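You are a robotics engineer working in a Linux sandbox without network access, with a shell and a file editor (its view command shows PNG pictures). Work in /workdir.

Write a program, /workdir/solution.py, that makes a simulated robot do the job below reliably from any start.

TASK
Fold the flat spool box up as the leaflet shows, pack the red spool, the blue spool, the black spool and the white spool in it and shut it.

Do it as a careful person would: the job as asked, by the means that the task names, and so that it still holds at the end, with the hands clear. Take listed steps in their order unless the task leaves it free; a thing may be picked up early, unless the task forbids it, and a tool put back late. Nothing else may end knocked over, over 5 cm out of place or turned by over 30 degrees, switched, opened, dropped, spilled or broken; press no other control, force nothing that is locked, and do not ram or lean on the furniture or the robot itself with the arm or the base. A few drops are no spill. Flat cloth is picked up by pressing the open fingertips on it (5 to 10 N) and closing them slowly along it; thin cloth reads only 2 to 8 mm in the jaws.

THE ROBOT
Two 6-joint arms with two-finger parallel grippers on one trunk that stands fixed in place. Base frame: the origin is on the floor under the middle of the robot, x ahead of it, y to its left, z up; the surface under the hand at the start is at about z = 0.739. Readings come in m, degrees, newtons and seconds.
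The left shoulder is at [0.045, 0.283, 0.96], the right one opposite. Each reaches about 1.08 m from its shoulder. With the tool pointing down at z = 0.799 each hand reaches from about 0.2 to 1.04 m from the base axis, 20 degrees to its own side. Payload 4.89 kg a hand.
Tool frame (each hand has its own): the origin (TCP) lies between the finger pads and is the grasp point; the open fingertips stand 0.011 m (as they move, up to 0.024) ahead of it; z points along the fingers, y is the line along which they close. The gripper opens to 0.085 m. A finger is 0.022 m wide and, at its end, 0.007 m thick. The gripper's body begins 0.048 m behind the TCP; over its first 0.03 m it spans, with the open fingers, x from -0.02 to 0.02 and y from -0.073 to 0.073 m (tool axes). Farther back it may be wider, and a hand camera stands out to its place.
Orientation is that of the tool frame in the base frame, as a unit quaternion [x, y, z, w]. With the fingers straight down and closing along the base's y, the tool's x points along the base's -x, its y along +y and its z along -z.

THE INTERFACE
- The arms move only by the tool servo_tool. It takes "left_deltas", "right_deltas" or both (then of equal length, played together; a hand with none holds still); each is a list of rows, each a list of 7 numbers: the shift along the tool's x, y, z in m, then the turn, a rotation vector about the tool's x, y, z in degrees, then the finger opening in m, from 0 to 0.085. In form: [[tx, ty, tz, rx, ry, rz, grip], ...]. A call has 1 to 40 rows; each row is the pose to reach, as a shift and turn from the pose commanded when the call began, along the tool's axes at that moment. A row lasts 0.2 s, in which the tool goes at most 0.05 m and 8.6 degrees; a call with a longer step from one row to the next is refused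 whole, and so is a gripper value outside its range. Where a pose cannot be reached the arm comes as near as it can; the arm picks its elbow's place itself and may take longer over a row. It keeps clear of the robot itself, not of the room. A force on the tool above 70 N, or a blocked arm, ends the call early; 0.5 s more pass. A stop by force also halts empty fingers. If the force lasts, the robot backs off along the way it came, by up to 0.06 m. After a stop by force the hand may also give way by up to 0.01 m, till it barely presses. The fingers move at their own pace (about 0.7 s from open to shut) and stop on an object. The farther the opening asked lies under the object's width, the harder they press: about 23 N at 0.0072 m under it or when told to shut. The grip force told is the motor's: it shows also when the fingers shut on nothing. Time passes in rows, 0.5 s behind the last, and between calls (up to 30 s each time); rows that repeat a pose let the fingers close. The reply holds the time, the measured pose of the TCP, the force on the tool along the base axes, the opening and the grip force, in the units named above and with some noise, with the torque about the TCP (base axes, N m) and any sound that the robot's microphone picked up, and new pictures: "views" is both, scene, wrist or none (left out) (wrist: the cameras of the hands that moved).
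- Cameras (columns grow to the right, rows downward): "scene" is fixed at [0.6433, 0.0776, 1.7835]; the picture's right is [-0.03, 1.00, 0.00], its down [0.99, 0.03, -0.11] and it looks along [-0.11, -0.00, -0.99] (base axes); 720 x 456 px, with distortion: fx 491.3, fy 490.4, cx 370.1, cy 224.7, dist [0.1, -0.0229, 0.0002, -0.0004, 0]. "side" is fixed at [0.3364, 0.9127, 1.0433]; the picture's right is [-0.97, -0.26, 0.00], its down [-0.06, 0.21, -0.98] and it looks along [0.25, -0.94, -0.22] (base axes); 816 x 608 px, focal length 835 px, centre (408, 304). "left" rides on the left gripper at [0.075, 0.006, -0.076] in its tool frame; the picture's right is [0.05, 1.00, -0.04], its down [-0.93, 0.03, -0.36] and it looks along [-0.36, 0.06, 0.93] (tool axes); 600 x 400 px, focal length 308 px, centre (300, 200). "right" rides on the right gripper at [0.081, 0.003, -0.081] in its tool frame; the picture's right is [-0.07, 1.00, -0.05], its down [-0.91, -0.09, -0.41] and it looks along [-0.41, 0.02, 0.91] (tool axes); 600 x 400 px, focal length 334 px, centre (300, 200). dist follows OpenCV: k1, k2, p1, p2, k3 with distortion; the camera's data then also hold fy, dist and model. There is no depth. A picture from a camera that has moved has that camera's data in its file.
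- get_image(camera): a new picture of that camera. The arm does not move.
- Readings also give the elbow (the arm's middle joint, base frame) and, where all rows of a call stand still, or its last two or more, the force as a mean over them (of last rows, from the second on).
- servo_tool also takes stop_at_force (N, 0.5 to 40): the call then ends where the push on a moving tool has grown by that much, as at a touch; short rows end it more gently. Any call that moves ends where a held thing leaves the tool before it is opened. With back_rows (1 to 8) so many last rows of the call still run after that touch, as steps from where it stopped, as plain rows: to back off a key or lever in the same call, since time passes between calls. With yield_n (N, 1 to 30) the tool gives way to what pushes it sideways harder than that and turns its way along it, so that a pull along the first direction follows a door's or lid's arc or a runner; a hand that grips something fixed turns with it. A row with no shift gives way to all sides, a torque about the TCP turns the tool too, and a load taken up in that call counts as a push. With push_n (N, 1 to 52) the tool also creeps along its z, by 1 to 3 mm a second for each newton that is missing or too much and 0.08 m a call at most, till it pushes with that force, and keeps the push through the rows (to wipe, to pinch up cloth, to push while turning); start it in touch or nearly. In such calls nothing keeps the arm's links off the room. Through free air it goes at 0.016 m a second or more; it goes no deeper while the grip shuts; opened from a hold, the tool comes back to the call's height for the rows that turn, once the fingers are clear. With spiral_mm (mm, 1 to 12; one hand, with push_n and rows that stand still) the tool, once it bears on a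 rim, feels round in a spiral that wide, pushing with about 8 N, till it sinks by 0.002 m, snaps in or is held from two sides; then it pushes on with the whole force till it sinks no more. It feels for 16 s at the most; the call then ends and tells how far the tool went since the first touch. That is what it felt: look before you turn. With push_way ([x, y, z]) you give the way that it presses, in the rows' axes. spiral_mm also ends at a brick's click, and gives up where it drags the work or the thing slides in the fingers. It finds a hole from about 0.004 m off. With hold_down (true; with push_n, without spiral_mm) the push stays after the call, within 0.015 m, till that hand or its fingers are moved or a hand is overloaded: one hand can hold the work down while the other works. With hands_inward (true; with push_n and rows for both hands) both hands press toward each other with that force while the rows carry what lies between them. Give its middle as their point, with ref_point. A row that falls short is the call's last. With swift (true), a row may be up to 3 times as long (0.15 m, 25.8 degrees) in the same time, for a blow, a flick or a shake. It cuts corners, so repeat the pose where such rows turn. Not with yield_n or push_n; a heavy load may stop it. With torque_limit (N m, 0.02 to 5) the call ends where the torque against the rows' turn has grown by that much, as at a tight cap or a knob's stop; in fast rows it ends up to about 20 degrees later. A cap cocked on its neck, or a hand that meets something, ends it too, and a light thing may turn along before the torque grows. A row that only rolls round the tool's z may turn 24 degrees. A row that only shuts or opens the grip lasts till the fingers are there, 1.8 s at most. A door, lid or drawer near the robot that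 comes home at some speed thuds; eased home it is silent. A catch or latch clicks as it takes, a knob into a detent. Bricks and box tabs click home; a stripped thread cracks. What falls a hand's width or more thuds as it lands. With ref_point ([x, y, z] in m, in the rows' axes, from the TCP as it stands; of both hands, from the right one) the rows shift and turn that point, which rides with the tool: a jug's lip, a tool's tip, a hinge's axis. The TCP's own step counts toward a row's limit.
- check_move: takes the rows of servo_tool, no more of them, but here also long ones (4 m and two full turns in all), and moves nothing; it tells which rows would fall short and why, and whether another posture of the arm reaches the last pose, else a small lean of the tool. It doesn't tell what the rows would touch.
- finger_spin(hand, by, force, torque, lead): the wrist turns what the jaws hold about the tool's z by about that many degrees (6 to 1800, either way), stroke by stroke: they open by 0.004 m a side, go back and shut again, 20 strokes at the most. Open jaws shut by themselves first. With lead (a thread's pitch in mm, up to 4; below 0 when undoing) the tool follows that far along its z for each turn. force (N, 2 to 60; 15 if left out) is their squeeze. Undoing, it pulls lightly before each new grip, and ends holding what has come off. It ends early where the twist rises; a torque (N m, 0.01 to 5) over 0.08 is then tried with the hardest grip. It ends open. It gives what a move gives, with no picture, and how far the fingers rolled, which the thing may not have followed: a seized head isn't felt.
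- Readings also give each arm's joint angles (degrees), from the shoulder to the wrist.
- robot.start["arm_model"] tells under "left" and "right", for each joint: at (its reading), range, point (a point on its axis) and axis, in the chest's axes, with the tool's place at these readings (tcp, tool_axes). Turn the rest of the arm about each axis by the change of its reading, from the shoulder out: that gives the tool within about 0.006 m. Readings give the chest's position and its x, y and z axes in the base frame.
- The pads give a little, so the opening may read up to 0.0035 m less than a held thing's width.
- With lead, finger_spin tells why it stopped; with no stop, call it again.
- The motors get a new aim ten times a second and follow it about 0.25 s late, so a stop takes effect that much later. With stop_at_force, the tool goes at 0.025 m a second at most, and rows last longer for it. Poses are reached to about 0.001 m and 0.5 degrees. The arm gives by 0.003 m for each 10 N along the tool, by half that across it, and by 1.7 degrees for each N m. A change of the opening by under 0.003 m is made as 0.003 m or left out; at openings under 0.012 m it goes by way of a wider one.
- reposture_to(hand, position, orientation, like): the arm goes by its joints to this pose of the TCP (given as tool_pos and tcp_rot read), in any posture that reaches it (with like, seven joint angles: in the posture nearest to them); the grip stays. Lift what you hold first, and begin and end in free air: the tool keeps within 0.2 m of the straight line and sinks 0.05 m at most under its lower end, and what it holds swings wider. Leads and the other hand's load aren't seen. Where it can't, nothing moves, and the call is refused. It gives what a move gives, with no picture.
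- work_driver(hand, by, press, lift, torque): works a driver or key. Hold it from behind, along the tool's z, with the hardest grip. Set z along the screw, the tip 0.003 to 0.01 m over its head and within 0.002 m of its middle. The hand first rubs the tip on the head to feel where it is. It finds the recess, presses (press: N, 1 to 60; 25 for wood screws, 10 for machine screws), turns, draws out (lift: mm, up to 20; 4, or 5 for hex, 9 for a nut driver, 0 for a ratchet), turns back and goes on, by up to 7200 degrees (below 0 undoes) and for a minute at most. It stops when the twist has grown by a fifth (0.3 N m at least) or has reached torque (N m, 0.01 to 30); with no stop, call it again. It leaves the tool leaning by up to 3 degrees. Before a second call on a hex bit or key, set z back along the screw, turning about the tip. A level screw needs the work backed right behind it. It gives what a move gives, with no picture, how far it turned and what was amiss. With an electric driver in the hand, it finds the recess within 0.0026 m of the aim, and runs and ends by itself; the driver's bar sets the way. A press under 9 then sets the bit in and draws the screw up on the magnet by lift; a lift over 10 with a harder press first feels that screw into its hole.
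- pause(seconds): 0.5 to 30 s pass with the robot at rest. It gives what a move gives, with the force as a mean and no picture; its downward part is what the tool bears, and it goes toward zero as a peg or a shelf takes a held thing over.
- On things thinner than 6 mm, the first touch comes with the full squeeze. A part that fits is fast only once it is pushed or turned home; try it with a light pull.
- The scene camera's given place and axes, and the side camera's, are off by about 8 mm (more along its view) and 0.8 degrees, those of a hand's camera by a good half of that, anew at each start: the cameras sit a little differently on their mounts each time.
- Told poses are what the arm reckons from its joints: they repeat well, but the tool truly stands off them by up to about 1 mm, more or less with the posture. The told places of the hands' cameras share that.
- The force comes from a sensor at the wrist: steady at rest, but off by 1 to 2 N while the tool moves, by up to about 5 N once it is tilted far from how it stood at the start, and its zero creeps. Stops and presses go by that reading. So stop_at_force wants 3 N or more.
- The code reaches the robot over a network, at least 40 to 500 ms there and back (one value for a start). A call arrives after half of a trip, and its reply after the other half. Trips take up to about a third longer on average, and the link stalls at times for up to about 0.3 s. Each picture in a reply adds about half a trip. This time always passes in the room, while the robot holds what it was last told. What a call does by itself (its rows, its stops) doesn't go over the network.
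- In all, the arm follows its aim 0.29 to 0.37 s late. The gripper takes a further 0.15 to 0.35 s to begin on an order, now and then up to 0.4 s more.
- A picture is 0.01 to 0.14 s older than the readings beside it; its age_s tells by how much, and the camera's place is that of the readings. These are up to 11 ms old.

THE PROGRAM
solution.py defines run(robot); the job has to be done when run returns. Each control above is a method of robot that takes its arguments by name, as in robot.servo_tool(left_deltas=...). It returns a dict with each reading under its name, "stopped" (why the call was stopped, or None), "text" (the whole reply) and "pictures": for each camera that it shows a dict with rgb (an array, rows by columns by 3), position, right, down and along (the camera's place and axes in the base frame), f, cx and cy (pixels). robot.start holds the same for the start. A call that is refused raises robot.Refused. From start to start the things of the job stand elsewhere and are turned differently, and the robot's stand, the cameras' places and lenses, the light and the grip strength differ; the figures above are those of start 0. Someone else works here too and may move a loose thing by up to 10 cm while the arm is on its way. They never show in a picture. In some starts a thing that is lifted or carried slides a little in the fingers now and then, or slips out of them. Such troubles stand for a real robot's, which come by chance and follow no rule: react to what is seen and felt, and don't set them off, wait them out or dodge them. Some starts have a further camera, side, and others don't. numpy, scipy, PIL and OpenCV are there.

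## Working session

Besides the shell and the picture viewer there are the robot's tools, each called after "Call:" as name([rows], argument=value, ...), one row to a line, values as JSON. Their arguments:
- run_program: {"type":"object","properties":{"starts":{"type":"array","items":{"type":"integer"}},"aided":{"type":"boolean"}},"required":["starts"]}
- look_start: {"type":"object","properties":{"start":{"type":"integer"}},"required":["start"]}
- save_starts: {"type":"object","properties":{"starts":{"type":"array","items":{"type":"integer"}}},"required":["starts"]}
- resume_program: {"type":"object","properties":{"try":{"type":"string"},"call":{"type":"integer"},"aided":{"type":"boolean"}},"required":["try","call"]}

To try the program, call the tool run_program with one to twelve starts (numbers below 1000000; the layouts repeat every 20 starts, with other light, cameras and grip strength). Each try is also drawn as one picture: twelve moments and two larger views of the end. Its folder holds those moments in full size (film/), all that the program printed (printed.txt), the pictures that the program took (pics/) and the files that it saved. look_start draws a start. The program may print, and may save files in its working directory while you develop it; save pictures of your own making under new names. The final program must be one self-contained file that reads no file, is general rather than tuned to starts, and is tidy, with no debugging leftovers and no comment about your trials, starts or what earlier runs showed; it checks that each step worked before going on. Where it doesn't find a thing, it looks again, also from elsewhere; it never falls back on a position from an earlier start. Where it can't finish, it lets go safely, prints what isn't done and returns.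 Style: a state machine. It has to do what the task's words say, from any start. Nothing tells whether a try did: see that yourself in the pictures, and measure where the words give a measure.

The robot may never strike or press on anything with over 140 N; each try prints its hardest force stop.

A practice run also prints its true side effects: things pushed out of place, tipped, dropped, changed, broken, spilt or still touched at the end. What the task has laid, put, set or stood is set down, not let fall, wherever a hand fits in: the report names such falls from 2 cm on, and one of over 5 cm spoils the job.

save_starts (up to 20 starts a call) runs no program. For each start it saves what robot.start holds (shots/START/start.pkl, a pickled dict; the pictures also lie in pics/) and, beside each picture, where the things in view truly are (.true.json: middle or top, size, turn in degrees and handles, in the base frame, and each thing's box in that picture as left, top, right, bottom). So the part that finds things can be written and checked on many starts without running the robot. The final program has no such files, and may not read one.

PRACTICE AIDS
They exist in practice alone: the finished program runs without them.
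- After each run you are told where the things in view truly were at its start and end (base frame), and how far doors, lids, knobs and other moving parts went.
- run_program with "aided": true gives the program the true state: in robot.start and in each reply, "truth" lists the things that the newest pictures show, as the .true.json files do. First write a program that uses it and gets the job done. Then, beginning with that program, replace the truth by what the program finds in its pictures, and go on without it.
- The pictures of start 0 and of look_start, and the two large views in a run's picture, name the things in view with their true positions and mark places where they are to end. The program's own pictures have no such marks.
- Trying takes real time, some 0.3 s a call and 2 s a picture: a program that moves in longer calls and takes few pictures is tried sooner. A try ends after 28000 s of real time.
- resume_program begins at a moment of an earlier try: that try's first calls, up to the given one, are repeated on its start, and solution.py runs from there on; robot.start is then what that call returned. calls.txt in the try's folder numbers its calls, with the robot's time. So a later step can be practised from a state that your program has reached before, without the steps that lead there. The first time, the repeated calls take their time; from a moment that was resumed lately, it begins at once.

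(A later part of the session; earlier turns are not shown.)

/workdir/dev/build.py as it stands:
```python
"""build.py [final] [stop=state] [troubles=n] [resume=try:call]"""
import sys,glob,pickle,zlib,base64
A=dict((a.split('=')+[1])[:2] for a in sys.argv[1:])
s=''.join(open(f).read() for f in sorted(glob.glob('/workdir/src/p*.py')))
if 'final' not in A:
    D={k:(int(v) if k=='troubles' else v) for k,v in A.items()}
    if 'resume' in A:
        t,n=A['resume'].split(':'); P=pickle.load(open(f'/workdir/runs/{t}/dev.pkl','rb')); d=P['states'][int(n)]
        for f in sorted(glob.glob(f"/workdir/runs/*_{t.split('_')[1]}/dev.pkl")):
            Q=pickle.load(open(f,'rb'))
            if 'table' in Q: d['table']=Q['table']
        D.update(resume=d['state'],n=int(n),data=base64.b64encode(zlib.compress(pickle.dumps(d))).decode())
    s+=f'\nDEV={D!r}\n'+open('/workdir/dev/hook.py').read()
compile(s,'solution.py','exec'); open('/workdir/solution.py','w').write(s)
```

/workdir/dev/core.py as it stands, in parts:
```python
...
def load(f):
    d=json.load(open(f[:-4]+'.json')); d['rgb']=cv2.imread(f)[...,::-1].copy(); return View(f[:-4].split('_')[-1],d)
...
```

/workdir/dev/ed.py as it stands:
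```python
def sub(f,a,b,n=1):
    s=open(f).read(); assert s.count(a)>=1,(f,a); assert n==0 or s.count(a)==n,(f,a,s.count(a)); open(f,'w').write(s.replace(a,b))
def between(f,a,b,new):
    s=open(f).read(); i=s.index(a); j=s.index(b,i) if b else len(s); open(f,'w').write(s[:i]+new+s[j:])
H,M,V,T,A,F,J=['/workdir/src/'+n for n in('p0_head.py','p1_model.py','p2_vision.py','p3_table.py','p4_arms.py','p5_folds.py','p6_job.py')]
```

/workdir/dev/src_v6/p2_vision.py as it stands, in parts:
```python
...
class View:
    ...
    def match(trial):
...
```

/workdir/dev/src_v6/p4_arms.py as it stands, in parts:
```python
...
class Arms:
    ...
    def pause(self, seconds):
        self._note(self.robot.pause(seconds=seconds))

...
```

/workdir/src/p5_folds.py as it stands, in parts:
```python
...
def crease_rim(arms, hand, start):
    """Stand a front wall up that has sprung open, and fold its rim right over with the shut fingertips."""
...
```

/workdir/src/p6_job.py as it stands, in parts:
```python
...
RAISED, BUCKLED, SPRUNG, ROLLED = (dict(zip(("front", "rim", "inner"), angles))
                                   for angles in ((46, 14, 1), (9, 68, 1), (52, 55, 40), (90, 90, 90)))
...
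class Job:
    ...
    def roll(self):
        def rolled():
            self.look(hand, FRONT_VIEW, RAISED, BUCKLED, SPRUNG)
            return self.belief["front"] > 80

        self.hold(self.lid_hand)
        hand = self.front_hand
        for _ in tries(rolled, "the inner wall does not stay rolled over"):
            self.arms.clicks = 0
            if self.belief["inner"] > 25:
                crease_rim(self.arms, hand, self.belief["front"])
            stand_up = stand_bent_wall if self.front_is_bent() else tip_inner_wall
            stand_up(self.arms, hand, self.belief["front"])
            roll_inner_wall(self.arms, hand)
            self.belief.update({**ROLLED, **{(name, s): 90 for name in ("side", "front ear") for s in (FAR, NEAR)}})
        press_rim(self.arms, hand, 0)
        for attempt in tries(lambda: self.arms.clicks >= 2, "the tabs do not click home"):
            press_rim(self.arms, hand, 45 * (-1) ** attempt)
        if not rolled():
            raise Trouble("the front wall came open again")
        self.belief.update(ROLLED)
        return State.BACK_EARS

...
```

```bash
cd /workdir; for s in 115 22 28 11 104 107; do echo "--- $s"; sed -n '/== roll/,$p' runs/060_start$s/printed.txt | grep -v '^\.\.\.' | cut -c1-170 | grep -n -A8 'look' | sed -n '1,200p' | awk '/look/{c++} c==2' | head -9; grep -c crease_rim runs/060_start$s/log.txt; done
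```

```text
--- 115
9:164 look sup[239, 255, 243, 367, 'c0.92'] err[-0. -0.1 -0.1] at[662.4 -69.5 -0.2] front=50/52 rim=64/54 inner=45/61 side+=87/86 frontE+=90/84 side-=88/88 frontE-=90
10-165 r[ 0.4 -133.1 53. ] F[1.4 0.8 0.1] g0.0 > 52.3 54.0 61.2 85.2 84.4  
11-167 r[ -0. -87.5 47.5] F[ 1.1 -1.4 2.6] g0.0 > 82.7 54.0 61.2 88.6 88.4  
12-169 r[ 0.5 -83.7 44.7] F[ 1.4 -0.8 6.5] g0.0 > 86.8 67.8 59.7 89.1 90.2  
13-171 r[ 0.5 -81.4 41.7] F[-5.1 3.1 29.8] g0.0 > 88.1 96.7 55.2 89.4 89.4  
14-173 r[ 0.6 -81.5 41.6] F[-6.9 2.5 38.6] g0.0 > 88.1 97.0 55.2 89.4 89.4  
15-175 r[ 0.9 -81.3 41.5] F[-10.6 1.5 51.2] g0.0 > 88.4 97.3 55.2 89.4 89.4  
16-177 r[ 0. -83. 48.4] F[0.3 0.5 0.5] g0.0 > 53.3 57.8 55.3 85.3 84.5  
17-179 r[ -2.7 -113.7 81.1] F[0.8 0.7 0.2] g55.2 > 52.3 57.0 55.3 85.2 84.4  
7
--- 22
9:164 look sup[220, 230, 219, 346, 'c0.83'] err[-1.1 -1.1 0. ] at[622.8 69.3 180.4] front=51/52 rim=47/57 inner=41/32 side+=87/86 frontE+=90/85 side-=90/89 frontE-=90
10-165 l[ 0.2 -133. 53.6] F[-0.9 -1.7 0.2] g0.0 > 52.3 56.6 31.8 84.6 86.3  
11-167 l[ 0.2 -87.9 47.5] F[-0.1 -3.5 3.3] g0.0 > 83.0 56.6 31.8 88.5 88.9  
12-169 l[ 0.6 -83.5 44.6] F[-1.2 -1.7 4.6] g0.0 > 86.7 71.3 31.8 91.3 89.2  
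13-171 l[ 0.6 -82. 41.3] F[-6.3 -1.3 30.1] g0.0 > 87.3 97.3 30.3 90.0 89.9  
14-173 l[ 0.7 -81.9 41.2] F[-7.8 -1.8 37.1] g0.0 > 87.4 97.5 30.3 90.0 89.8  
15-175 l[ 1.1 -81.1 41. ] F[-10.9 -0.2 50.5] g0.0 > 88.3 97.6 30.3 89.4 89.4  
16-177 l[ 0.1 -83.2 49.2] F[-0.2 -1.1 0.4] g0.0 > 67.8 67.2 30.5 86.4 87.8  
17-179 l[ -2.1 -113.7 82.6] F[ 0.1 -2. -0.2] g55.7 > 52.3 57.1 30.5 84.6 86.3  
7
--- 28
9:152 look sup[209, 218, 206, 335, 'c0.86'] err[-0.3 -0.9 -0.1] at[624.9 -68.9 -0.4] front=50/52 rim=50/57 inner=39/31 side+=87/86 frontE+=90/84 side-=89/88 frontE-=90
10-153 r[ -0.4 -133. 53.6] F[-0.1 0.2 0.9] g0.0 > 52.2 57.3 31.3 85.4 84.1  
11-155 r[ 0.4 -87.4 47.4] F[-0.6 -2.3 4.6] g0.0 > 83.0 57.7 31.3 88.7 88.4  
12-157 r[ 0.9 -83.4 44.3] F[-0.8 -2.1 5. ] g0.0 > 85.4 73.2 31.2 89.0 91.1  
13-159 r[ 1.1 -81.4 41.3] F[-7.4 0.6 29.5] g0.0 > 86.9 96.5 28.5 89.8 89.8  
14-161 r[ 1.1 -81.3 41.1] F[-8.6 1. 37.3] g0.0 > 87.1 97.5 28.5 89.8 89.9  
15-163 r[ 1.4 -81.2 40.9] F[-9.9 0.2 50.5] g0.0 > 87.2 97.8 28.5 89.4 89.4  
16-165 r[ 0.4 -83.4 49.1] F[ 0.6 -0.4 0.5] g0.0 > 67.6 67.8 28.9 87.3 86.2  
17-167 r[ -2.7 -114.5 82.1] F[ 0.6 -0.3 0.5] g55.0 > 52.2 57.4 28.9 85.4 84.1  
7
--- 11
9:183 look sup[189, 198, 188, 330, 'c0.82'] err[-0.5 -1.6 0.1] at[653.7 -69.2 -0.1] front=49/52 rim=51/56 inner=39/35 side+=86/85 frontE+=90/84 side-=89/88 frontE-=90
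10-184 r[ 0.5 -133.8 51.5] F[ 0. -0.6 0.5] g0.0 > 52.3 56.2 35.4 85.4 84.1  
11-186 r[ 0.4 -87.3 47.9] F[-0.3 -2.7 2.8] g0.0 > 82.9 56.4 35.4 88.7 88.4  
12-188 r[ 0.2 -83.4 44.3] F[ 0.1 -1.8 3.1] g0.0 > 85.3 67.2 35.4 89.0 89.5  
13-190 r[ 0.6 -80.7 39.7] F[-5.1 3.5 29.4] g0.0 > 87.4 97.1 33.8 89.8 89.6  
14-192 r[ 0.6 -80.7 39.5] F[-7.9 2.6 38.6] g0.0 > 87.4 97.4 33.8 89.7 89.6  
15-194 r[ 0.9 -80.7 39.3] F[-10.6 1.7 49.8] g0.0 > 87.5 97.7 34.0 89.4 89.4  
16-196 r[ -0.1 -82.5 46.7] F[ 0.1 -0.5 0.1] g0.0 > 72.0 65.9 34.3 87.8 86.8  
17-198 r[ -2.7 -114. 81.1] F[0.5 0. 0.2] g55.0 > 52.3 57.3 34.4 85.4 84.1  
7
--- 104
9:184 look sup[213, 221, 211, 313, 'c0.84'] err[-0. -2.1 0.1] at[704.3 68.7 180.6] front=49/52 rim=51/38 inner=41/58 side+=86/85 frontE+=90/85 side-=87/87 frontE-=90
10-185 l[ 0.2 -134. 52.8] F[-2.2 -0. 0.4] g0.0 > 52.1 37.5 58.0 85.4 84.8  
11-187 l[ 0.1 -87.7 47.2] F[-0.3 -1.5 2.2] g0.0 > 85.0 37.5 58.0 88.7 88.9  
12-189 l[ 0.2 -84. 44.8] F[ 0.2 -5.5 7.9] g0.0 > 90.8 50.2 58.0 93.6 91.1  
13-191 l[ 0.3 -81.7 41.2] F[-5.7 0. 28.6] g0.0 > 90.7 89.9 53.6 93.5 90.1  
14-193 l[ 0.2 -81.9 40.3] F[-8.1 -0.7 37.2] g0.0 > 90.7 96.0 53.6 93.1 90.1  
15-195 l[ 0.4 -81.8 40.2] F[-11.7 -1.8 49.9] g0.0 > 90.7 96.9 53.6 90.3 90.2  
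16-197 l[ -0.4 -82.1 45.9] F[ 0.5 -0.8 0.4] g0.0 > 57.1 59.1 54.1 85.4 85.6  
17-199 l[ -2.5 -114. 80.6] F[-1.5 0.3 1. ] g55.2 > 52.4 56.9 54.1 85.4 84.9  
7
--- 107
9:181 look sup[219, 229, 216, 355, 'c0.87'] err[ 0.3 -1.5 0.1] at[673.1 69.3 180.7] front=50/52 rim=48/57 inner=41/34 side+=88/87 frontE+=90/85 side-=89/88 frontE-=90
10-182 l[ -0. -132.9 52.9] F[-0.3 -4.1 -2. ] g0.0 > 52.3 56.9 33.6 84.7 85.5  
11-184 l[ 0.2 -87.6 47.4] F[-0.1 -5.5 -0.5] g0.0 > 85.1 56.9 33.6 88.8 89.0  
12-186 l[ 0.5 -83.5 44.7] F[-0.2 -2. 5.2] g0.0 > 88.6 70.2 33.6 91.8 89.4  
13-188 l[ 0.2 -82.2 41.7] F[-7.9 -2. 30.1] g0.0 > 88.7 96.7 33.4 91.1 89.5  
14-190 l[ 0.4 -82.1 41.6] F[-8.4 -0.6 38.4] g0.0 > 88.9 96.9 33.4 89.5 89.5  
15-192 l[ 0.7 -81.1 41.6] F[-9.8 1. 49.1] g0.0 > 90.4 97.3 33.4 89.7 89.7  
16-194 l[ 0.2 -83.2 48.3] F[ 0.1 -1. 0.3] g0.0 > 70.9 65.5 33.5 87.1 87.7  
17-196 l[ -2.2 -114.2 81.1] F[ 0.1 -2.5 -1.5] g55.2 > 52.3 56.9 33.5 84.7 85.5  
7
```

```bash
cd /workdir && python3 - <<'E'
exec(open('dev/ed.py').read())
sub(J,'''                crease_rim(self.arms, hand, self.belief["front"])
''','''                crease_rim(self.arms, hand, self.belief["front"])
                self.belief.update(SPRUNG)
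''')
E
grep -l "slipped out" runs/*/printed.txt | while read f; do echo "$f $(grep -c 'slipped out' $f)"; done; ls shots | tr '\n' ' '; head -5 runs/047_start118/calls.txt; grep -n -i "left the tool\|held thing" runs/047_start11[89]/calls.txt runs/047_start120/calls.txt | cut -c1-200 | head -30
```

```text
runs/034_start5/printed.txt 1
runs/043_start13/printed.txt 2
runs/043_start14/printed.txt 1
runs/045_start102/printed.txt 1
runs/047_start118/printed.txt 1
runs/047_start119/printed.txt 2
runs/047_start120/printed.txt 1
0 1 10 11 12 13 14 15 16 17 18 19 2 20 21 22 23 24 25 26 27 28 29 3 30 31 32 33 34 35 36 37 38 39 4 5 6 7 8 9 1 3.1 s servo_tool
2 3.5 s get_image
3 5.9 s servo_tool
4 6.4 s get_image
5 7.0 s get_image
```

```bash
cd /workdir && for r in 034_start5 043_start13 043_start14; do echo "--- $r"; grep -n -B3 -A1 "carry_through.*\(left the\|held\)" runs/$r/log.txt | cut -c1-190; done; echo; grep -h "carry_through\|set_down" runs/0[34]*_start*/log.txt | grep -c . ; grep -h "carry_through\|set_down\|carry_spool\|pack_spool" runs/0[34]*_start*/log.txt | grep -i "left the\|held" | cut -c1-170
```

```text
--- 034_start5
48-48 91 grasp_spool ser l[499.2 482.8 50. ] F[-0.1 -0.1 0. ] g69.1  
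49-49 93 grasp_spool ser l[499.1 483.1 4.2] F[ 0.5 -1.5 0.6] g69.1  
50-50 95 grasp_spool ser l[498.9 483. 5.7] F[ 0.7 -0.6 0.1] g51.2  
51:51 98 carry_through ser l[448.3 356.4 22.6] F[ 0. -1.3 1.4] g39.1 stopped in row 8 (left hand): the held thing left the tool;  
52-52 99 release ser l[448.3 356.5 23.5] F[1.2 0.2 0.4] g60.4  
--- 043_start13
49-49 108 grasp_spool ser r[604.7 248.7 50.4] F[0.4 0.3 0.2] g66.0  
50-50 110 grasp_spool ser r[604.2 248.9 3.7] F[0.6 0. 0.6] g66.0  
51-51 112 grasp_spool ser r[604.3 249.2 5.6] F[ 0.2 -0.1 0.3] g49.2  
52:52 114 carry_through ser r[633.4 179. 29.5] F[ 0.1 0.2 -0.1] g36.0 stopped in row 7 (right hand): the held thing left the tool; 
53-53 116 release ser r[633.5 178.9 30.3] F[0.2 0.6 0.1] g60.0  
--
285-285 728 grasp_spool ser r[ 769.7 -381.2 49.7] F[0.2 1.2 0.7] g72.0  
286-286 730 grasp_spool ser r[ 769.2 -382.2 4.2] F[0.2 1.4 0.5] g72.0  
287-287 733 grasp_spool ser r[ 768.7 -382. 4.5] F[ 0.3 1.2 -0.1] g49.2  
288:288 736 carry_through ser r[ 638.4 -231. 30. ] F[0.4 0.9 0.7] g41.6 stopped in row 13 (right hand): the held thing left the tool 
289-289 738 release ser r[ 638.5 -230.9 30.2] F[0.5 0.8 0.6] g60.4  
--- 043_start14
240-240 594 grasp_spool ser r[ 567.9 -438.1 6. ] F[0.1 0.1 0.4] g49.2  
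241-241 598 carry_through ser r[ 659.6 -230.6 53. ] F[-0.8 -0.3 0. ] g49.2  
242-242 598 look get  
243:243 600 carry_through ser r[663. -80.9 69.7] F[ 0.1 -0.2 -0.3] g36.4 stopped in row 9 (right hand): the held thing left the tool; 
244-244 602 release ser r[663.2 -80.7 70.4] F[-0.7 0. 0.3] g60.4  

636
51 98 carry_through ser l[448.3 356.4 22.6] F[ 0. -1.3 1.4] g39.1 stopped in row 8 (left hand): the held thing left the tool;  
52 114 carry_through ser r[633.4 179. 29.5] F[ 0.1 0.2 -0.1] g36.0 stopped in row 7 (right hand): the held thing left the tool; 
288 736 carry_through ser r[ 638.4 -231. 30. ] F[0.4 0.9 0.7] g41.6 stopped in row 13 (right hand): the held thing left the tool 
243 600 carry_through ser r[663. -80.9 69.7] F[ 0.1 -0.2 -0.3] g36.4 stopped in row 9 (right hand): the held thing left the tool; 
53 107 set_down ser r[ 907.9 -276.2 25.7] F[0. 0.3 0.1] g42.2 stopped in row 1 (right hand): the held thing left the tool; 
```

```bash
cd /workdir && ls runs/043_start14; tail -3 runs/043_start14/calls.txt; sed -n 243,262p runs/043_start14/log.txt | cut -c1-150; cat > solution.py <<'E'
def run(robot):
    robot.pause(seconds=1)
E
```

```text
calls.txt
dev.pkl
film
film.png
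log.txt
pics
printed.txt
solution.py
326 771.3 s servo_tool
327 771.4 s get_image
328 771.5 s get_image
243 600 carry_through ser r[663. -80.9 69.7] F[ 0.1 -0.2 -0.3] g36.4 stopped in row 9 (right hand): the held thing left the tool; 
244 602 release ser r[663.2 -80.7 70.4] F[-0.7 0. 0.3] g60.4  
245 603 release ser r[663.1 -80.5 80.2] F[-0.1 -0.6 -0.4] g60.4  
246 606 pack ser r[ -0.2 -200.5 119.9] F[-0.5 -0.2 0.2] g60.4  
247 606 look get  
248 609 spot_spool ser r[663.3 -80.4 99.9] F[-0.1 -0.2 -0.2] g85.2  
249 609 spot_spool get  
250 613 spot_spool ser r[ 659.2 -204.2 100.3] F[-0.1 0. 0.4] g85.2  
251 613 spot_spool get  
252 618 grasp_spool ser r[ 660.3 -205.9 49.6] F[-0.4 0.2 0.7] g69.2  
253 620 grasp_spool ser r[ 659.8 -205.8 4.3] F[-0.1 -0.1 0.3] g69.2  
254 622 grasp_spool ser r[ 659.8 -205.9 6. ] F[-0.3 -0.2 -0.4] g49.2  
255 624 carry_through ser r[ 658.9 -231.5 70.8] F[ 0.1 -0.2 0.2] g49.2  
256 624 look get  
257 627 carry_through ser r[663.9 -31.6 70.9] F[-0.5 -0.3 0.3] g49.2  
258 630 set_down ser r[664.4 -31.6 7.6] F[ 0.1 -0.2 1. ] g49.2 stopped in row 3 (right hand): the force on the tool changed 
259 632 release ser r[664.4 -31.4 6.4] F[-0.3 0.3 0. ] g60.0  
260 633 release ser r[664.3 -31.7 80.4] F[ 0.3 0.6 -0.4] g60.0  
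261 636 pack ser r[ -0. -200.5 119.5] F[-0. 0.1 0.5] g60.0  
262 636 look get  
```

View /workdir/runs/043_start14/film.png

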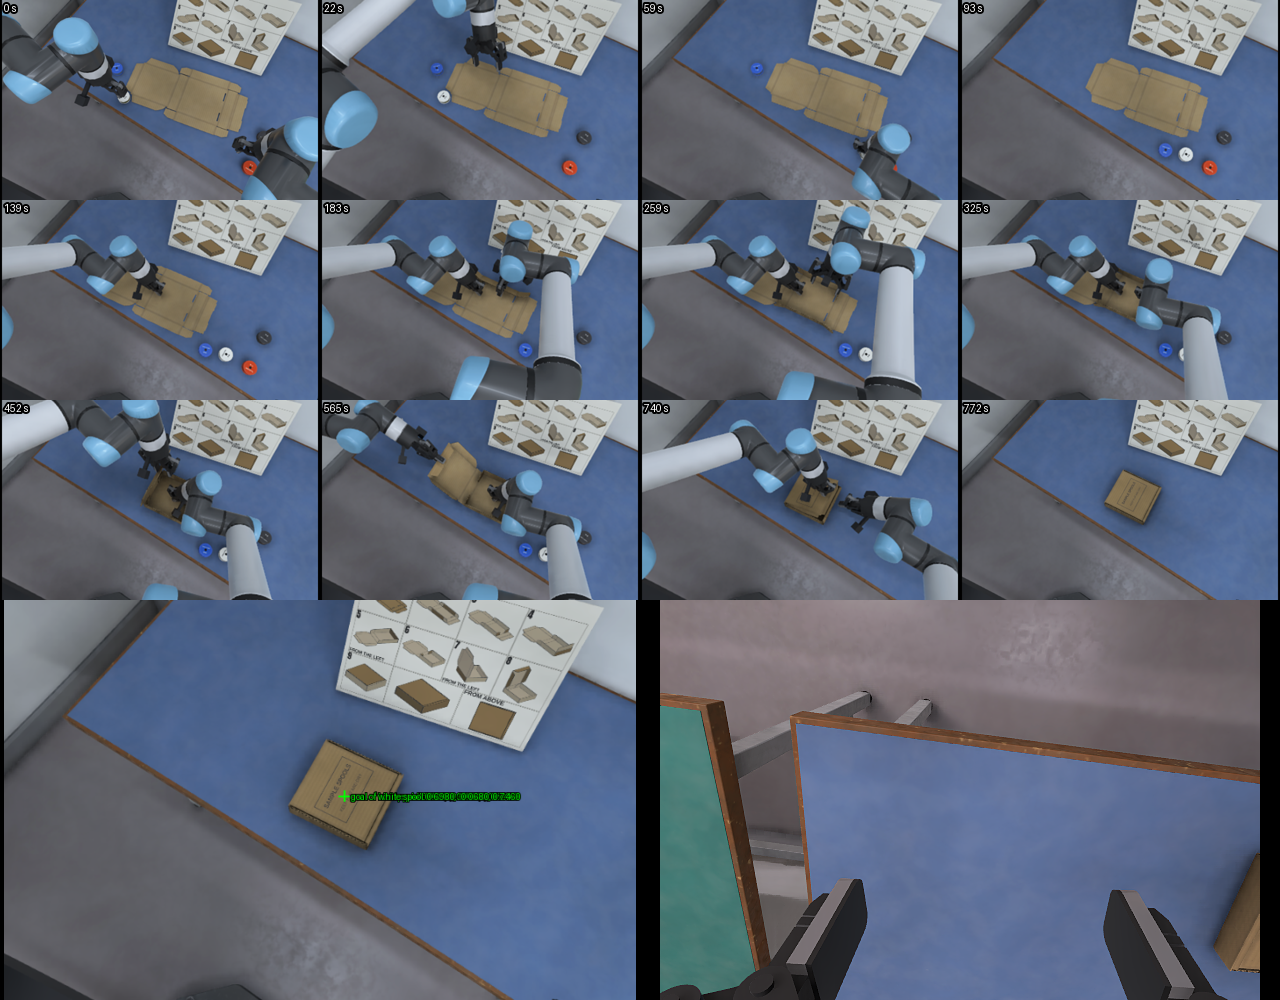

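```bash
cd /workdir && python3 - <<'E'
import glob,re
out=[]
for f in sorted(glob.glob('runs/*/log.txt')):
    g=None; n=0
    for l in open(f):
        m=re.match(r'(\d+) (\d+) (\w+) ser [lr]\[\s*([-\d.]+)\s+([-\d.]+)\s+([-\d.]+)\s*\] F\[.*?\] g([\d.]+)(.*)',l)
        if not m: continue
        fn=m[3]; z=float(m[6])
        if fn=='grasp_spool': g=z; n=0; w=float(m[7])
        if fn=='carry_through': n+=1
        if fn=='set_down' and g is not None:
            out.append((round(z-g-(3 if n==2 else 0),1),n,f.split('/')[1],m[1],round(float(m[7])-w,1))); g=None
import numpy as np
d=np.array([o[0] for o in out]); print(len(d),np.histogram(d,[-9,-3,-1,1,2,3,5,8,12,16,30,99]))
print([o for o in out if o[0]>1.5])
E
```

```text
270 (array([  2,  42, 211,   1,   1,   3,   2,   0,   6,   1,   1]), array([-9, -3, -1,  1,  2,  3,  5,  8, 12, 16, 30, 99]))
[(12.0, 1, '033_start5', '33', 0.0), (13.1, 1, '033_start5', '52', -0.4), (31.9, 2, '033_start5', '264', -0.4), (6.4, 1, '034_start1', '44', 0.0), (14.0, 2, '034_start12', '263', -1.4), (3.6, 1, '036_start23', '61', 0.0), (15.6, 1, '036_start24', '34', 0.0), (6.5, 1, '036_start6', '43', -0.4), (14.3, 2, '036_start6', '284', -0.4), (15.9, 1, '042_start13', '33', 0.0), (2.8, 1, '042_start13', '53', 0.0), (20.3, 1, '043_start18', '53', -11.4), (3.0, 1, '060_start104', '63', -0.3), (4.6, 1, '060_start104', '73', -0.3)]
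```

Call:
resume_program(try="043_start14", call=326)

```text
start 14: the program ran to its end; ended at 773 s after 1 calls; force stops 0; side effects: none; picture: runs/061_start14/film.png
truly, at the start (base frame, m): flat spool box middle [0.742, -0.183, 0.744], turned 5.0 degrees; red spool middle [0.571, -0.437, 0.754], turned 85.0 degrees; flat spool box inside top [0.742, -0.182, 0.746], turned 5.0 degrees; blue spool middle [0.711, 0.199, 0.754], turned -52.0 degrees; black spool middle [0.7, -0.451, 0.754], turned 74.0 degrees; white spool middle [0.613, 0.112, 0.754], turned -10.0 degrees; flat spool box left front ear middle [0.65, -0.299, 0.744], turned to 0.0 degrees (shut 90.0, open 0.0); flat spool box left lid wing middle [0.632, 0.018, 0.744], turned to 0.0 degrees (shut 90.0, open 0.0); flat spool box lid flap middle [0.716, 0.119, 0.744], turned to 0.0 degrees (shut 90.0, open 0.0); flat spool box lid middle [0.724, 0.023, 0.744], turned to 0.0 degrees (shut 90.0, open 0.0); flat spool box inner wall middle [0.755, -0.334, 0.744], turned to 0.0 degrees (shut 90.0, open 0.0); flat spool box left back ear middle [0.632, -0.087, 0.744], turned to 0.0 degrees (shut 90.0, open 0.0); flat spool box left side middle [0.641, -0.192, 0.744], turned to 0.0 degrees (shut 90.0, open 0.0); flat spool box wall top middle [0.753, -0.312, 0.744], turned to 0.0 degrees (shut 90.0, open 0.0); flat spool box front wall middle [0.751, -0.289, 0.744], turned to -0.0 degrees (shut 90.0, open 0.0); flat spool box back wall middle [0.733, -0.077, 0.744], turned to -0.0 degrees (shut 90.0, open 0.0)
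truly, at the end (base frame, m): flat spool box middle [0.698, -0.07, 0.744], turned -2.0 degrees; red spool middle [0.664, -0.031, 0.757], turned -27.0 degrees; flat spool box inside top [0.698, -0.068, 0.746], turned -2.0 degrees; blue spool middle [0.734, -0.032, 0.757], turned -8.0 degrees; black spool middle [0.666, -0.098, 0.757], turned 117.0 degrees; white spool middle [0.734, -0.105, 0.757], turned -55.0 degrees
truly, parts that move: flat spool box left front ear turns from 90 (shut) to 0 (open) degrees: 0 at the start, -30.5 to 141.9 on the way, 89.5 at the end; flat spool box left lid wing turns from 90 (shut) to 0 (open) degrees: 0 at the start, 0 to 100.3 on the way, 86.9 at the end; flat spool box lid flap turns from 90 (shut) to 0 (open) degrees: 0 at the start, 0 to 153.3 on the way, 91.3 at the end; flat spool box lid turns from 90 (shut) to 0 (open) degrees: 0 at the start, -1.7 to 90 on the way, 90 at the end; flat spool box inner wall turns from 90 (shut) to 0 (open) degrees: 0 at the start, 0 to 107 on the way, 95.5 at the end; flat spool box left back ear turns from 90 (shut) to 0 (open) degrees: 0 at the start, -30.4 to 145.4 on the way, 90 at the end; flat spool box left side turns from 90 (shut) to 0 (open) degrees: 0 at the start, 0 to 147 on the way, 88.9 at the end; flat spool box wall top turns from 90 (shut) to 0 (open) degrees: 0 at the start, 0 to 98.3 on the way, 83.4 at the end
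```

```bash
cd /workdir && python3 dev/build.py final && cp solution.py dev/final_v7.py && rm -rf dev/src_v7 && cp -r src dev/src_v7 && wc solution.py && awk 'length>120' solution.py | head; python3 -m pyflakes solution.py 2>&1 | head; grep -n "open(\|pickle\|truth\|print(" solution.py; cat src/p2*.py src/p3*.py
```

```text
 1645  9091 77344 solution.py
python3.13: No module named pyflakes
1294:            print(f"The {colour} spool slipped out of the fingers.")
1634:            print(f"While trying to {state.value}: {trouble}")
1638:        print("The box is folded, packed and shut.")
1643:        print(f"The hands could not be taken fully clear: {trouble}")
1645:    print("Not done: " + "; ".join(step.value for step in states[states.index(state):-1]))
# ------------------------------------------------------------------------------------------------
# Seeing
# ------------------------------------------------------------------------------------------------

def sample(image, pixels, outside=0):
    pixels = np.asarray(pixels, np.float32)
    grid = pixels.reshape(-1, pixels.shape[-2], 2)
    found = cv2.remap(image.astype(np.float32), grid, None, cv2.INTER_LINEAR, borderValue=(outside,) * 3)
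    return found.reshape(pixels.shape[:-1] + image.shape[2:])


def tint_of(rgb):
    """Colour without brightness."""
    return (rgb + 2) / (rgb.sum(-1, keepdims=True) + 6)


def commonest(tints, radius=0.03):
    tints = tints[::max(1, len(tints) // 800)]
    alike = norm(tints[:, None] - tints) < radius
    return np.median(tints[alike[alike.sum(1).argmax()]], axis=0)


class View:
    """A picture with its camera.  `palette` holds the tints of table and card in this camera."""

    def __init__(self, camera, picture):
        self.camera = camera
        self.rgb = np.asarray(picture["rgb"], np.float32)
        self.smooth = cv2.GaussianBlur(self.rgb, (0, 0), 1.0)
        self.tint = tint_of(self.smooth)
        self.place = 1000 * np.asarray(picture["position"], float)
        u, _, v = np.linalg.svd(np.column_stack([picture[key] for key in ("right", "down", "along")]))
        self.axes = u @ v
        self.focal = picture["f"]
        self.lens = np.array([[self.focal, 0, picture["cx"] - 0.5],
                              [0, picture.get("fy") or self.focal, picture["cy"] - 0.5], [0, 0, 1]])
        self.distortion = np.asarray(picture.get("dist", np.zeros(5)), float)
        self.palette = self.is_table = self.is_card = self.edge = self.edge_normal = None

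    def pose(self, belief):
        error = np.array([belief[key] for key in mount_keys(self.camera)])
        return self.place + self.axes @ error[:3], self.axes @ turn(error[3:6], 1.0)

    def ideal(self, belief, points):
        """Base points in pixels from the picture's centre, as a lens without distortion shows them."""
        place, axes = self.pose(belief)
        local = (points - place) @ axes
        return self.focal * local[..., :2] / np.maximum(local[..., 2:], 5.0)

    def pixels(self, belief, points):
        x, y = np.moveaxis(np.clip(self.ideal(belief, points) / self.focal, -1.3, 1.3), -1, 0)
        k1, k2, p1, p2, k3 = self.distortion[:5]
        rr = x * x + y * y
        radial = 1 + rr * (k1 + rr * (k2 + rr * k3))
        bent = np.stack([x * radial + 2 * p1 * x * y + p2 * (rr + 2 * x * x),
                         y * radial + 2 * p2 * x * y + p1 * (rr + 2 * y * y)], -1)
        return bent * self.lens.diagonal()[:2] + self.lens[:2, 2]

    def sort_pixels(self, palette):
        """Tell table from card, and find the points where the one borders on the other."""
        self.palette = table, card = palette
        gap = norm(card - table)
        share = ((self.tint - table) @ (card - table) / gap ** 2).astype(np.float32)
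        astray = norm(self.tint - table - share[..., None] * (card - table))
        lit = self.smooth.sum(-1) > 45
        self.is_table = lit & (np.abs(share) < 0.3) & (astray < 0.05)
        self.is_card = lit & (astray < 0.04) & (np.abs((share - 1) * gap - 0.03) < 0.075)
        contours = cv2.findContours((share > 0.5).astype(np.uint8), cv2.RETR_LIST, cv2.CHAIN_APPROX_NONE)[0]
        points = np.vstack([np.zeros((1, 2))] + [c[::2, 0] for c in contours if len(c) > 40])
        soft = cv2.GaussianBlur(share, (0, 0), 1.2)
        normals = -unit(np.column_stack([sample(cv2.Sobel(soft, -1, *d), points) for d in ((1, 0), (0, 1))]))
        for _ in range(2):
            inner, here, outer = (sample(share, points + step * normals) for step in (-0.7, 0, 0.7))
            points = points + normals * np.clip(1.4 * (here - 0.5) / np.maximum(inner - outer, 0.01), -1, 1)[:, None]
        good = ((sample(self.is_card, points - 3 * normals) + sample(self.is_card, points - 6 * normals) > 0.9)
                & (sample(self.is_table, points + 3 * normals) > 0.5) & (inner - outer > 0.12))
        self.edge = self.focal * cv2.undistortPoints(points[:, None], self.lens, self.distortion)[good, 0]
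        self.edge_normal = normals[good]
        return self


def silhouette(corners):
    """Points along the outline of the projected box, their normals and the corners that they lie between."""
    hulls = []
    for panel in range(len(PANELS)):
        own = np.flatnonzero(PANEL_OF_CORNER == panel)
        hulls.append(own[cv2.convexHull(corners[own].astype(np.float32), returnPoints=False)[:, 0]])
    first, second = np.hstack(hulls), np.hstack([np.roll(hull, -1) for hull in hulls])
    run = corners[second] - corners[first]
    normals = unit(run[:, ::-1] * (1, -1))
    counts = np.clip(norm(run) / 3, 1, 150).astype(int)
    edge = np.repeat(np.arange(len(run)), counts)
    points = corners[first[edge]] + run[edge] * np.hstack([(np.arange(n) + 0.5) / n for n in counts])[:, None]
    beyond = (points + 1.5 * normals[edge]) @ normals.T - (corners[first] * normals).sum(1)
    starts = np.cumsum([0] + [len(hull) for hull in hulls[:-1]])
    free = np.maximum.reduceat(beyond, starts, axis=1).min(1) > 0.8
    edge = edge[free]
    return points[free], normals[edge], first[edge], second[edge]


def fit_box(views, belief, slack, reach=16.0):
    """Fit the entries of `belief` that `slack` names, each within about its slack, to the card's edges.

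    Returns the new belief and how many edge points bear it out.
    """
    keys = list(slack)
    spread = np.array([slack[key] for key in keys], float)
    prior = np.array([belief[key] for key in keys], float)
    moved = np.zeros(len(keys))

    def believed(change):
        return {**belief, **dict(zip(keys, prior + spread * change))}

    def match(trial):
        corners, pairs = box_corners(trial), []
        for view in views:
            points, normals, first, second = silhouette(view.ideal(trial, corners))
            weight = 2 * reach + 4
            distance, nearest = cKDTree(np.hstack([points, weight * normals])).query(
                np.hstack([view.edge, weight * view.edge_normal]))
            near = distance < 2 * reach + 2
            pairs.append((view.edge[near], first[nearest[near]], second[nearest[near]]))
        return pairs

    def misfit(trial, pairs):
        corners, errors = box_corners(trial), []
        for view, (edge, first, second) in zip(views, pairs):
            seen = view.ideal(trial, corners)
            normals = unit((seen[second] - seen[first])[:, ::-1] * (1, -1))
            errors.append(((edge - seen[first]) * normals).sum(1) - trial[view.camera, 6])
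        return np.hstack(errors)

    for reach in np.hstack([np.geomspace(reach, 1.0, 8), 1.0, 1.0]):
        pairs = match(believed(moved))
        errors = misfit(believed(moved), pairs)
        slopes = np.column_stack([(misfit(believed(moved + 1e-3 * step), pairs) - errors) / 1e-3
                                  for step in np.eye(len(keys))])
        weights = 1 / (1 + (errors / reach) ** 2) ** 2
        weighed = slopes.T * weights / reach ** 2
        moved -= np.linalg.solve(weighed @ slopes + np.eye(len(keys)), weighed @ errors + moved)
    return believed(moved), weights.sum()


def outline_seen(view, belief):
    """The share of the box's outline that the picture bears out."""
    points, normals, _, _ = silhouette(view.ideal(belief, box_corners(belief)))
    framed = (np.abs(points) < view.lens[:2, 2] - 5).all(1)
    if not framed.any() or not len(view.edge):
        return 0.0
    distance, _ = cKDTree(np.hstack([view.edge, 3 * view.edge_normal])).query(np.hstack([points, 3 * normals]))
    return (distance[framed] < 3).mean()


def ear_angle(view, belief, ear):
    """An ear over the box's floor has no outline, but its cut edge stands out from the smooth card."""
    grey = np.log(view.rgb.sum(-1) + 30)
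    detail = np.sqrt(np.abs(cv2.GaussianBlur(grey, (0, 0), 0.8) - cv2.GaussianBlur(grey, (0, 0), 3)))

    def evidence(angle):
        outline = by_panel(box_corners({**belief, ear: angle}))[ear].reshape(2, -1, 3).mean(0)
        edge = np.vstack([np.linspace(*outline[1:3], 20)[7:], np.linspace(*outline[2:4], 12)[:-1]])
        return sample(detail, view.pixels(belief, edge)).mean()

    return max(range(-30, 91, 2), key=evidence)

CELL = 4.0
GRID = np.stack(np.meshgrid(np.arange(100, 1200, CELL), np.arange(-900, 900, CELL), indexing="ij"), -1)
SPOOL_RADII = np.arange(21.0, 30.1, 1.5)
SPOOL_HEIGHT = 24.0

Spool = namedtuple("Spool", "place radius score colour")


def at_height(places, z):
    return np.concatenate([places, np.full(np.shape(places)[:-1] + (1,), z)], -1)


def cells(places):
    """Base x and y as column and row of the table's grid."""
    return ((np.asarray(places)[..., :2] - GRID[0, 0]) / CELL)[..., ::-1]


def cover(shapes, size=GRID.shape[:2]):
    """The mask that the convex hulls of these sets of pixels cover."""
    mask = np.zeros(size, np.uint8)
    for shape in shapes:
        cv2.fillConvexPoly(mask, cv2.convexHull(np.round(8 * shape).astype(np.int32)), 1, shift=3)
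    return mask > 0


def cover_box(corners, size=GRID.shape[:2]):
    return cover(by_panel(corners).values(), size)


def room(blocked):
    """For each cell, how far it is to the nearest blocked one."""
    return CELL * ndimage.distance_transform_edt(~blocked)


def table_tint(views, belief):
    """The commonest of the cooler tints ahead of the robot."""
    zone = GRID[(np.abs(GRID[..., 0] - 720) < 150) & (np.abs(GRID[..., 1]) < 550)]
    tints = np.vstack([sample(view.tint, view.pixels(belief, at_height(zone, belief["z"]))) for view in views])
    tints = tints[tints.sum(1) > 0.99]
    coolness = tints[:, 2] - tints[:, 0]
    return commonest(tints[coolness >= np.median(coolness)])


def card_tint(views, belief):
    """The commonest tint within the box's outline."""
    corners = box_corners(belief)
    tints = np.vstack([view.tint[cover_box(view.pixels(belief, corners), view.rgb.shape[:2])] for view in views])
    if len(tints) < 1000:
        raise Trouble(f"the {views[0].camera} camera does not show the box")
    return commonest(tints)


def find_box(views, belief, table_tints, yaws):
    """Search the whole table for a gap of the box's shape in it.  Returns the rough belief, or None."""
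    plane = at_height(GRID, belief["z"])
    table = np.max([sample(norm(view.tint - table_tints[view.camera]) < 0.07, view.pixels(belief, plane))
                    for view in views], axis=0)
    eye, half, best = views[0].pose(belief)[0], int(400 / CELL), (0,)
    for yaw in yaws:
        corners = box_corners({**belief, "yaw": yaw})
        shadow = eye + (corners - eye) * ((belief["z"] - eye[2]) / (corners[:, 2:] - eye[2]))
        inside = cover_box(cells(shadow) - cells((belief["x"], belief["y"])) + half, (2 * half + 1,) * 2)
        around = (room(inside) < 25) & ~inside
        score = cv2.filter2D(table, -1, around / around.sum() - 2 * inside / inside.sum())
        cell = np.unravel_index(score.argmax(), score.shape)
        best = max(best, (score[cell], *GRID[cell], yaw))
    return {**belief, **dict(zip(("x", "y", "yaw"), best[1:]))} if best[0] > 0.45 else None


def spool_colour(rgb, ground, card):
    """The colour of a flange, or None if it is that of the card."""
    red, green, blue = tint_of(rgb) - card
    if red - green > 0.06:
        return "red"
    if blue - red > 0.3:
        return "blue"
    if blue - red < 0.05:
        return None
    return "white" if rgb.sum() > 1.15 * ground.sum() else "black"


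def find_spools(view, belief, middle=(730, 0), span=(380, 780), step=1.5):
    """The round flanges that the view shows within `span` of `middle`."""
    axes = [np.arange(mid - half, mid + half, step) for mid, half in zip(middle, span)]
    places = np.stack(np.meshgrid(*axes, indexing="ij"), -1)
    pixels = view.pixels(belief, at_height(places, belief["z"] + SPOOL_HEIGHT))
    rgb, ground = sample(view.rgb, pixels), sample(view.is_table | view.is_card, pixels) > 0.5
    shades = np.log(cv2.GaussianBlur(rgb, (0, 0), 1.2 / step) + 25)
    slope = (np.gradient(shades, step, axis=0) + 1j * np.gradient(shades, step, axis=1))
    grain = (slope ** 2).sum(-1) / ((np.abs(slope) ** 2).sum(-1) + 0.035 ** 2)
    offsets = step * np.arange(-int(44 / step), int(44 / step) + 1)
    spoke = offsets[:, None] + 1j * offsets
    scores = []
    for radius in SPOOL_RADII:
        ring = np.exp(-((np.abs(spoke) - radius) / 1.2) ** 2)
        ring = ring / ring.sum() * np.exp(2j * np.angle(spoke))
        scores.append(sum(cv2.filter2D(part(grain).copy(), -1, part(ring).copy()) for part in (np.real, np.imag)))
    score, size, rim = np.max(scores, axis=0), np.argmax(scores, axis=0), len(offsets) // 2
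    eye = view.pose(belief)[0]
    lower_flange = places + (eye[:2] - places) * (SPOOL_HEIGHT - 1) / (eye[2] - belief["z"])
    score = score + 0.5 * np.minimum(sample(score, ((lower_flange - places[0, 0]) / step)[..., ::-1]), 0.5)
    peaks = (score > 0.6) & (score == ndimage.maximum_filter(score, int(50 / step)))
    found = []
    for cell in map(tuple, np.argwhere(peaks[rim:-rim, rim:-rim]) + rim):
        patch = tuple(slice(index - rim, index + rim + 1) for index in cell)
        radius = SPOOL_RADII[size[cell]]
        face, around = np.abs(np.abs(spoke) - 13) < 6, np.abs(np.abs(spoke) - radius - 9) < 4
        if ground[patch][around].mean() > 0.3:
            colour = spool_colour(np.median(rgb[patch][face], axis=0),
                                  np.median(rgb[patch][around & ground[patch]], axis=0), view.palette[1])
            if colour or score[cell] > 0.9:
                found.append(Spool(places[cell], radius, score[cell], colour))
    return sorted(found, key=lambda spool: -spool.score)


def name_spools(sightings):
    """Give each colour to one place.  Glare can wash a colour out, so all views have a vote."""
    groups = []
    for spool in sorted(sightings, key=lambda spool: -spool.score):
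        for group in groups:
            if norm(group[0].place - spool.place) < 35:
                group.append(spool)
                break
        else:
            groups.append([spool])
    votes = np.array([[sum((spool.score - 0.55) * (1 if spool.colour == colour else 0.2) for spool in group)
                       for group in groups] for colour in SPOOLS])
    return {SPOOLS[row]: groups[column][0] for row, column in zip(*linear_sum_assignment(votes, maximize=True))
            if votes[row, column] > 0.2}


def recognise(colour, sightings, spools):
    """The sighting at this spool's place, or else one of its colour that is no other spool."""
    def is_at(seen, name):
        return norm(seen.place - spools[name].place) < 15

    sure = [seen for seen in sightings if seen.score > 0.7]
    moved = [seen for seen in sure if seen.colour == colour and not any(is_at(seen, name) for name in spools)]
    return next(iter([seen for seen in sure if is_at(seen, colour)] + moved), None)


# ------------------------------------------------------------------------------------------------
# Planning on the table
# ------------------------------------------------------------------------------------------------

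ARM_SIDE = {"left": 1, "right": -1}
SHOULDER, REACH = vec(60, 420, 960), 892.0
BEST_PLACE = vec(620, -70)
BALANCE_POINT = vec(0, 55, 0)
FARTHEST_WORK = vec(125, 45, 0)
CARRY_GRIP_Y = 25.0
GRASP_PLAY = 9.0


def rectangle(x0, x1, y0, y1):
    """Points all round a rectangle of the box frame."""
    corners = [(x0, y0, 0), (x1, y0, 0), (x1, y1, 0), (x0, y1, 0)]
    return np.vstack([np.linspace(corners[i - 1], corners[i], 10) for i in range(4)])


CARRIED_SHAPES = [rectangle(-80, 80, -173, 320), rectangle(-120, 120, -130, 270), rectangle(-150, 150, -45, 95)]
WORK_SHAPES = [rectangle(-185, 185, -60, 20), rectangle(-150, 150, -150, 300), rectangle(-40, 40, -250, 440)]
RESTING_SHAPES = [rectangle(-145, 145, -50, 80), rectangle(-85, 85, -200, 350)]


def pose_frame(pose, side):
    return Frame(pose[0], pose[1], 0, pose[2], side)


def reach_left(hand, places):
    """How much farther than these places the hand could reach with its fingers down."""
    return REACH - norm(places - SHOULDER[:2] * (1, ARM_SIDE[hand]))


def to_box(belief):
    return room(cover_box(cells(box_corners(belief))))


class TableMap:
    """Where the table is, and where something tall stands on it."""

    def __init__(self, views, belief):
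        def seen_bare(some):
            plane = at_height(GRID, belief["z"])
            seen = np.max([sample(view.is_table, view.pixels(belief, plane)) for view in some], axis=0) > 0.5
            return ndimage.binary_opening(seen, iterations=2)

        blank = to_box(belief) < 12
        top = seen_bare([view for view in views if view.camera in HANDS])
        parts, _ = ndimage.label(top | blank)
        self.to_edge = room(~cover([cells(GRID[top & (parts == parts[blank][0])])]))
        bare = ndimage.binary_closing(seen_bare(views) | blank, iterations=3)
        hidden = ~bare & (self.to_edge > 20)
        tall = hidden & (room(room(~hidden) > 45) < 75)
        self.to_tall = room(tall) - room(~tall) if tall.any() else np.full(tall.shape, 1000.0)

    @staticmethod
    def lack(distances, places, wanted):
        """By how much the places fall short of the wanted distance."""
        return np.maximum(wanted - sample(distances, cells(places)), 0)

    def drawback(self, pose, side):
        """How poor a place this is for folding."""
        frame = pose_frame(pose, side)
        return (20 * self.lack(self.to_tall, frame.to_base(np.vstack(WORK_SHAPES)), 5).max()
                + 3 * self.lack(self.to_edge, frame.to_base(np.vstack(RESTING_SHAPES) * (0.5, 1, 1)), 75).max()
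                + 4 * max(0, -reach_left("left" if side > 0 else "right", frame.to_base(FARTHEST_WORK)[:2]))
                + norm((pose[:2] - BEST_PLACE * (1, side)) * (0.5, 1)) + 6 * abs(wrap(pose[2], 180)))

    def blank_route(self, belief):
        """Poses that lead the blank to the best place for folding; only its own if that will do."""
        side, start = belief["side"], vec(belief["x"], belief["y"], belief["yaw"])
        square = start[2] - wrap(start[2], 180)
        goal = min((vec(x, side * y, square) for x in range(520, 770, 10) for y in range(-130, 0, 20)),
                   key=lambda pose: self.drawback(pose, side))
        if self.drawback(start, side) < self.drawback(goal, side) + 45:
            return start[None]

        def cost(route):
            frames = [pose_frame(pose, side) for pose in route]
            shape = np.array([frame.to_base(np.vstack(CARRIED_SHAPES)) for frame in frames])
            balance = np.array([frame.to_base(BALANCE_POINT) for frame in frames])
            return (10 * self.lack(self.to_tall, shape, 20).max(1).sum() + self.lack(self.to_edge, balance, 50).sum()
                    + norm(np.diff(route, axis=0)).sum())

        vias = [start + part * (goal - start) + (dx, dy, 0)
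                for part in (0.5, 0.2) for dx in (0, -30, -60, -100) for dy in (0, -70, 70)]
        return min((np.vstack([np.linspace(start, via, 8), np.linspace(via, goal, 8)[1:]]) for via in vias), key=cost)

    @staticmethod
    def spool_room(route, side):
        """By how much a spool is out of the blank's and the hands' way, and ahead of the lid."""
        work = pose_frame(route[-1], side)
        shapes = [work.to_base(shape) for shape in WORK_SHAPES]
        shapes += [pose_frame(pose, side).to_base(shape) for pose in route for shape in CARRIED_SHAPES]
        ahead = -work.from_base(at_height(GRID, 0))[..., 1]
        return np.minimum(room(cover(map(cells, shapes))) - SPOOL_RADII[-1], ahead)

    def spool_spot(self, spool_room, start, hands, spools):
        """The best place in reach of all `hands` to which to take the spool at `start`, or None."""
        to_spools = np.min([norm(GRID - spool.place) for spool in spools], axis=0)
        in_reach = np.min([reach_left(hand, GRID) for hand in hands], axis=0)
        cost = norm(GRID - start)
        for distance, least, ample in ((spool_room, 12, 30), (self.to_edge, 45, 75), (self.to_tall, 70, 110),
                                       (to_spools, 75, 90), (in_reach, 10, 30)):
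            cost += np.where(distance < least, np.inf, 10 * np.maximum(ample - distance, 0))
        return GRID[np.unravel_index(cost.argmin(), cost.shape)] if np.isfinite(cost.min()) else None

    def way(self, hand, start, goal, spools=()):
        """Places along a short way that keeps over the table and off tall things and `spools`."""
        vias = GRID[50::8, ::8]
        vias = np.vstack([(start + goal) / 2, vias[reach_left(hand, vias) > 0]])
        ways = np.concatenate([np.linspace(start, vias, 20), np.linspace(vias, goal, 20)[1:]]).swapaxes(0, 1)
        burden = 1 + self.lack(self.to_tall, ways, 100) ** 2 / 100 + self.lack(self.to_edge, ways, 50) / 10
        for spool in spools:
            burden += np.maximum(85 - norm(ways - spool.place), 0) / 5
        return ways[(norm(np.diff(ways, axis=1)) * (burden[:, 1:] + burden[:, :-1])).sum(1).argmin()]

    def grasp_axes(self, spool, obstacles):
        """Tool axes with which the open hand has the most room round a spool.  Obstacles are discs."""
        def cost(angle):
            x, y = turn(EZ, angle)[:2, :2].T
            fingers = spool.place + np.outer((-1, 1), (spool.radius + GRASP_PLAY + 6) * y)
            crowding = sum((np.maximum(radius + 30 - norm(fingers - place), 0) ** 2).sum() / 15
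                           for place, radius, *_ in obstacles)
            bulk = spool.place + np.array([75 * y, -75 * y, -100 * x, 55 * x])
            return crowding + self.lack(self.to_tall, bulk, 25).sum() + abs(angle) / 30

        return aim(-EZ, turn(EZ, min(range(-90, 91, 15), key=cost)) @ -EX)
```

```bash
cd /workdir && python3 - <<'E'
import re,ast
s=open('solution.py').read(); L=s.split('\n')
t=ast.parse(s); prev=None
for n in t.body:
    if prev is not None and (isinstance(prev,(ast.FunctionDef,ast.ClassDef)) or isinstance(n,(ast.FunctionDef,ast.ClassDef))):
        gap=L[prev.end_lineno:n.lineno-1]
        lead=0
        for g in gap:
            if g.strip(): break
            lead+=1
        if lead!=2: print(n.lineno,lead,L[n.lineno-1][:60])
    prev=n
# unused names
names=set(re.findall(r'[A-Za-z_]\w*',s))
defs=[n.name for n in ast.walk(t) if isinstance(n,(ast.FunctionDef,ast.ClassDef))]+[x.id for n in t.body if isinstance(n,ast.Assign) for tt in n.targets for x in ast.walk(tt) if isinstance(x,ast.Name)]
print([d for d in defs if len(re.findall(r'\b'+d+r'\b',s))<2])
print(repr(s[-120:]))
E
ls shots/21 shots/21/pics; python3 -c "
import json;d=json.load(open('shots/21/pics/000_scene.true.json'));print([ (t['name'],t.get('box')) for t in (d if isinstance(d,list) else d['things'])][:8])"
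```

```text
331 1 CELL = 4.0
605 1 OPEN = 85.0
1058 1 ROUGH_TABLE_Z = 739.0
['survey', 'front_ears', 'front_wall', 'back_ears', 'back_wall']
'}")\n    states = list(State)\n    print("Not done: " + "; ".join(step.value for step in states[states.index(state):-1]))\n'
shots/21:
pics
start.pkl

shots/21/pics:
000_left.json
000_left.png
000_left.true.json
000_right.json
000_right.png
000_right.true.json
000_scene.json
000_scene.png
000_scene.true.json
000_side.json
000_side.png
000_side.true.json
[('flat spool box', [302, 204, 420, 319]), ('red spool', [519, 211, 538, 236]), ('flat spool box inside', None), ('blue spool', [132, 342, 162, 368]), ('black spool', [119, 246, 149, 272]), ('white spool', [401, 132, 424, 157]), ('flat spool box lid flap', [214, 324, 268, 389]), ('flat spool box left front ear', [420, 251, 447, 279])]
```

```bash
cd /workdir && for f in src/p2_vision.py src/p3_table.py src/p5_folds.py; do python3 - "$f" <<'E'
import sys
f=sys.argv[1]; s=open(f).read().rstrip('\n')+'\n\n\n'; open(f,'w').write(s)
E
done; python3 dev/build.py final && cp solution.py dev/final_v7.py && rm -rf dev/src_v7 && cp -r src dev/src_v7; python3 - <<'E'
import json,cv2,numpy as np,glob
tiles=[]
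for s in range(40):
    best=None
    for c in ('scene','side'):
        im=cv2.imread(f'/workdir/shots/{s}/pics/000_{c}.png')
        if im is None: continue
        d=json.load(open(f'/workdir/shots/{s}/pics/000_{c}.true.json')); d=d if isinstance(d,list) else d['things']
        for t in d:
            if 'leaflet' in t['name'] and t.get('box'):
                l,tp,r,b=t['box']; a=(r-l)*(b-tp)
                if best is None or a>best[0]: best=(a,im[max(tp,0):b,max(l,0):r],s)
    if best: tiles.append(best)
print(len(tiles))
tiles=sorted(tiles,key=lambda t:-t[0])[:12]
if tiles:
    ims=[cv2.putText(cv2.resize(t[1],(420,300)),str(t[2]),(5,20),0,.7,(0,0,255),2) for t in tiles]
    cv2.imwrite('/workdir/dev/m0.png',np.vstack([np.hstack(ims[i:i+3]) for i in range(0,len(ims)-2,3)]))
E
```

```text
4
```

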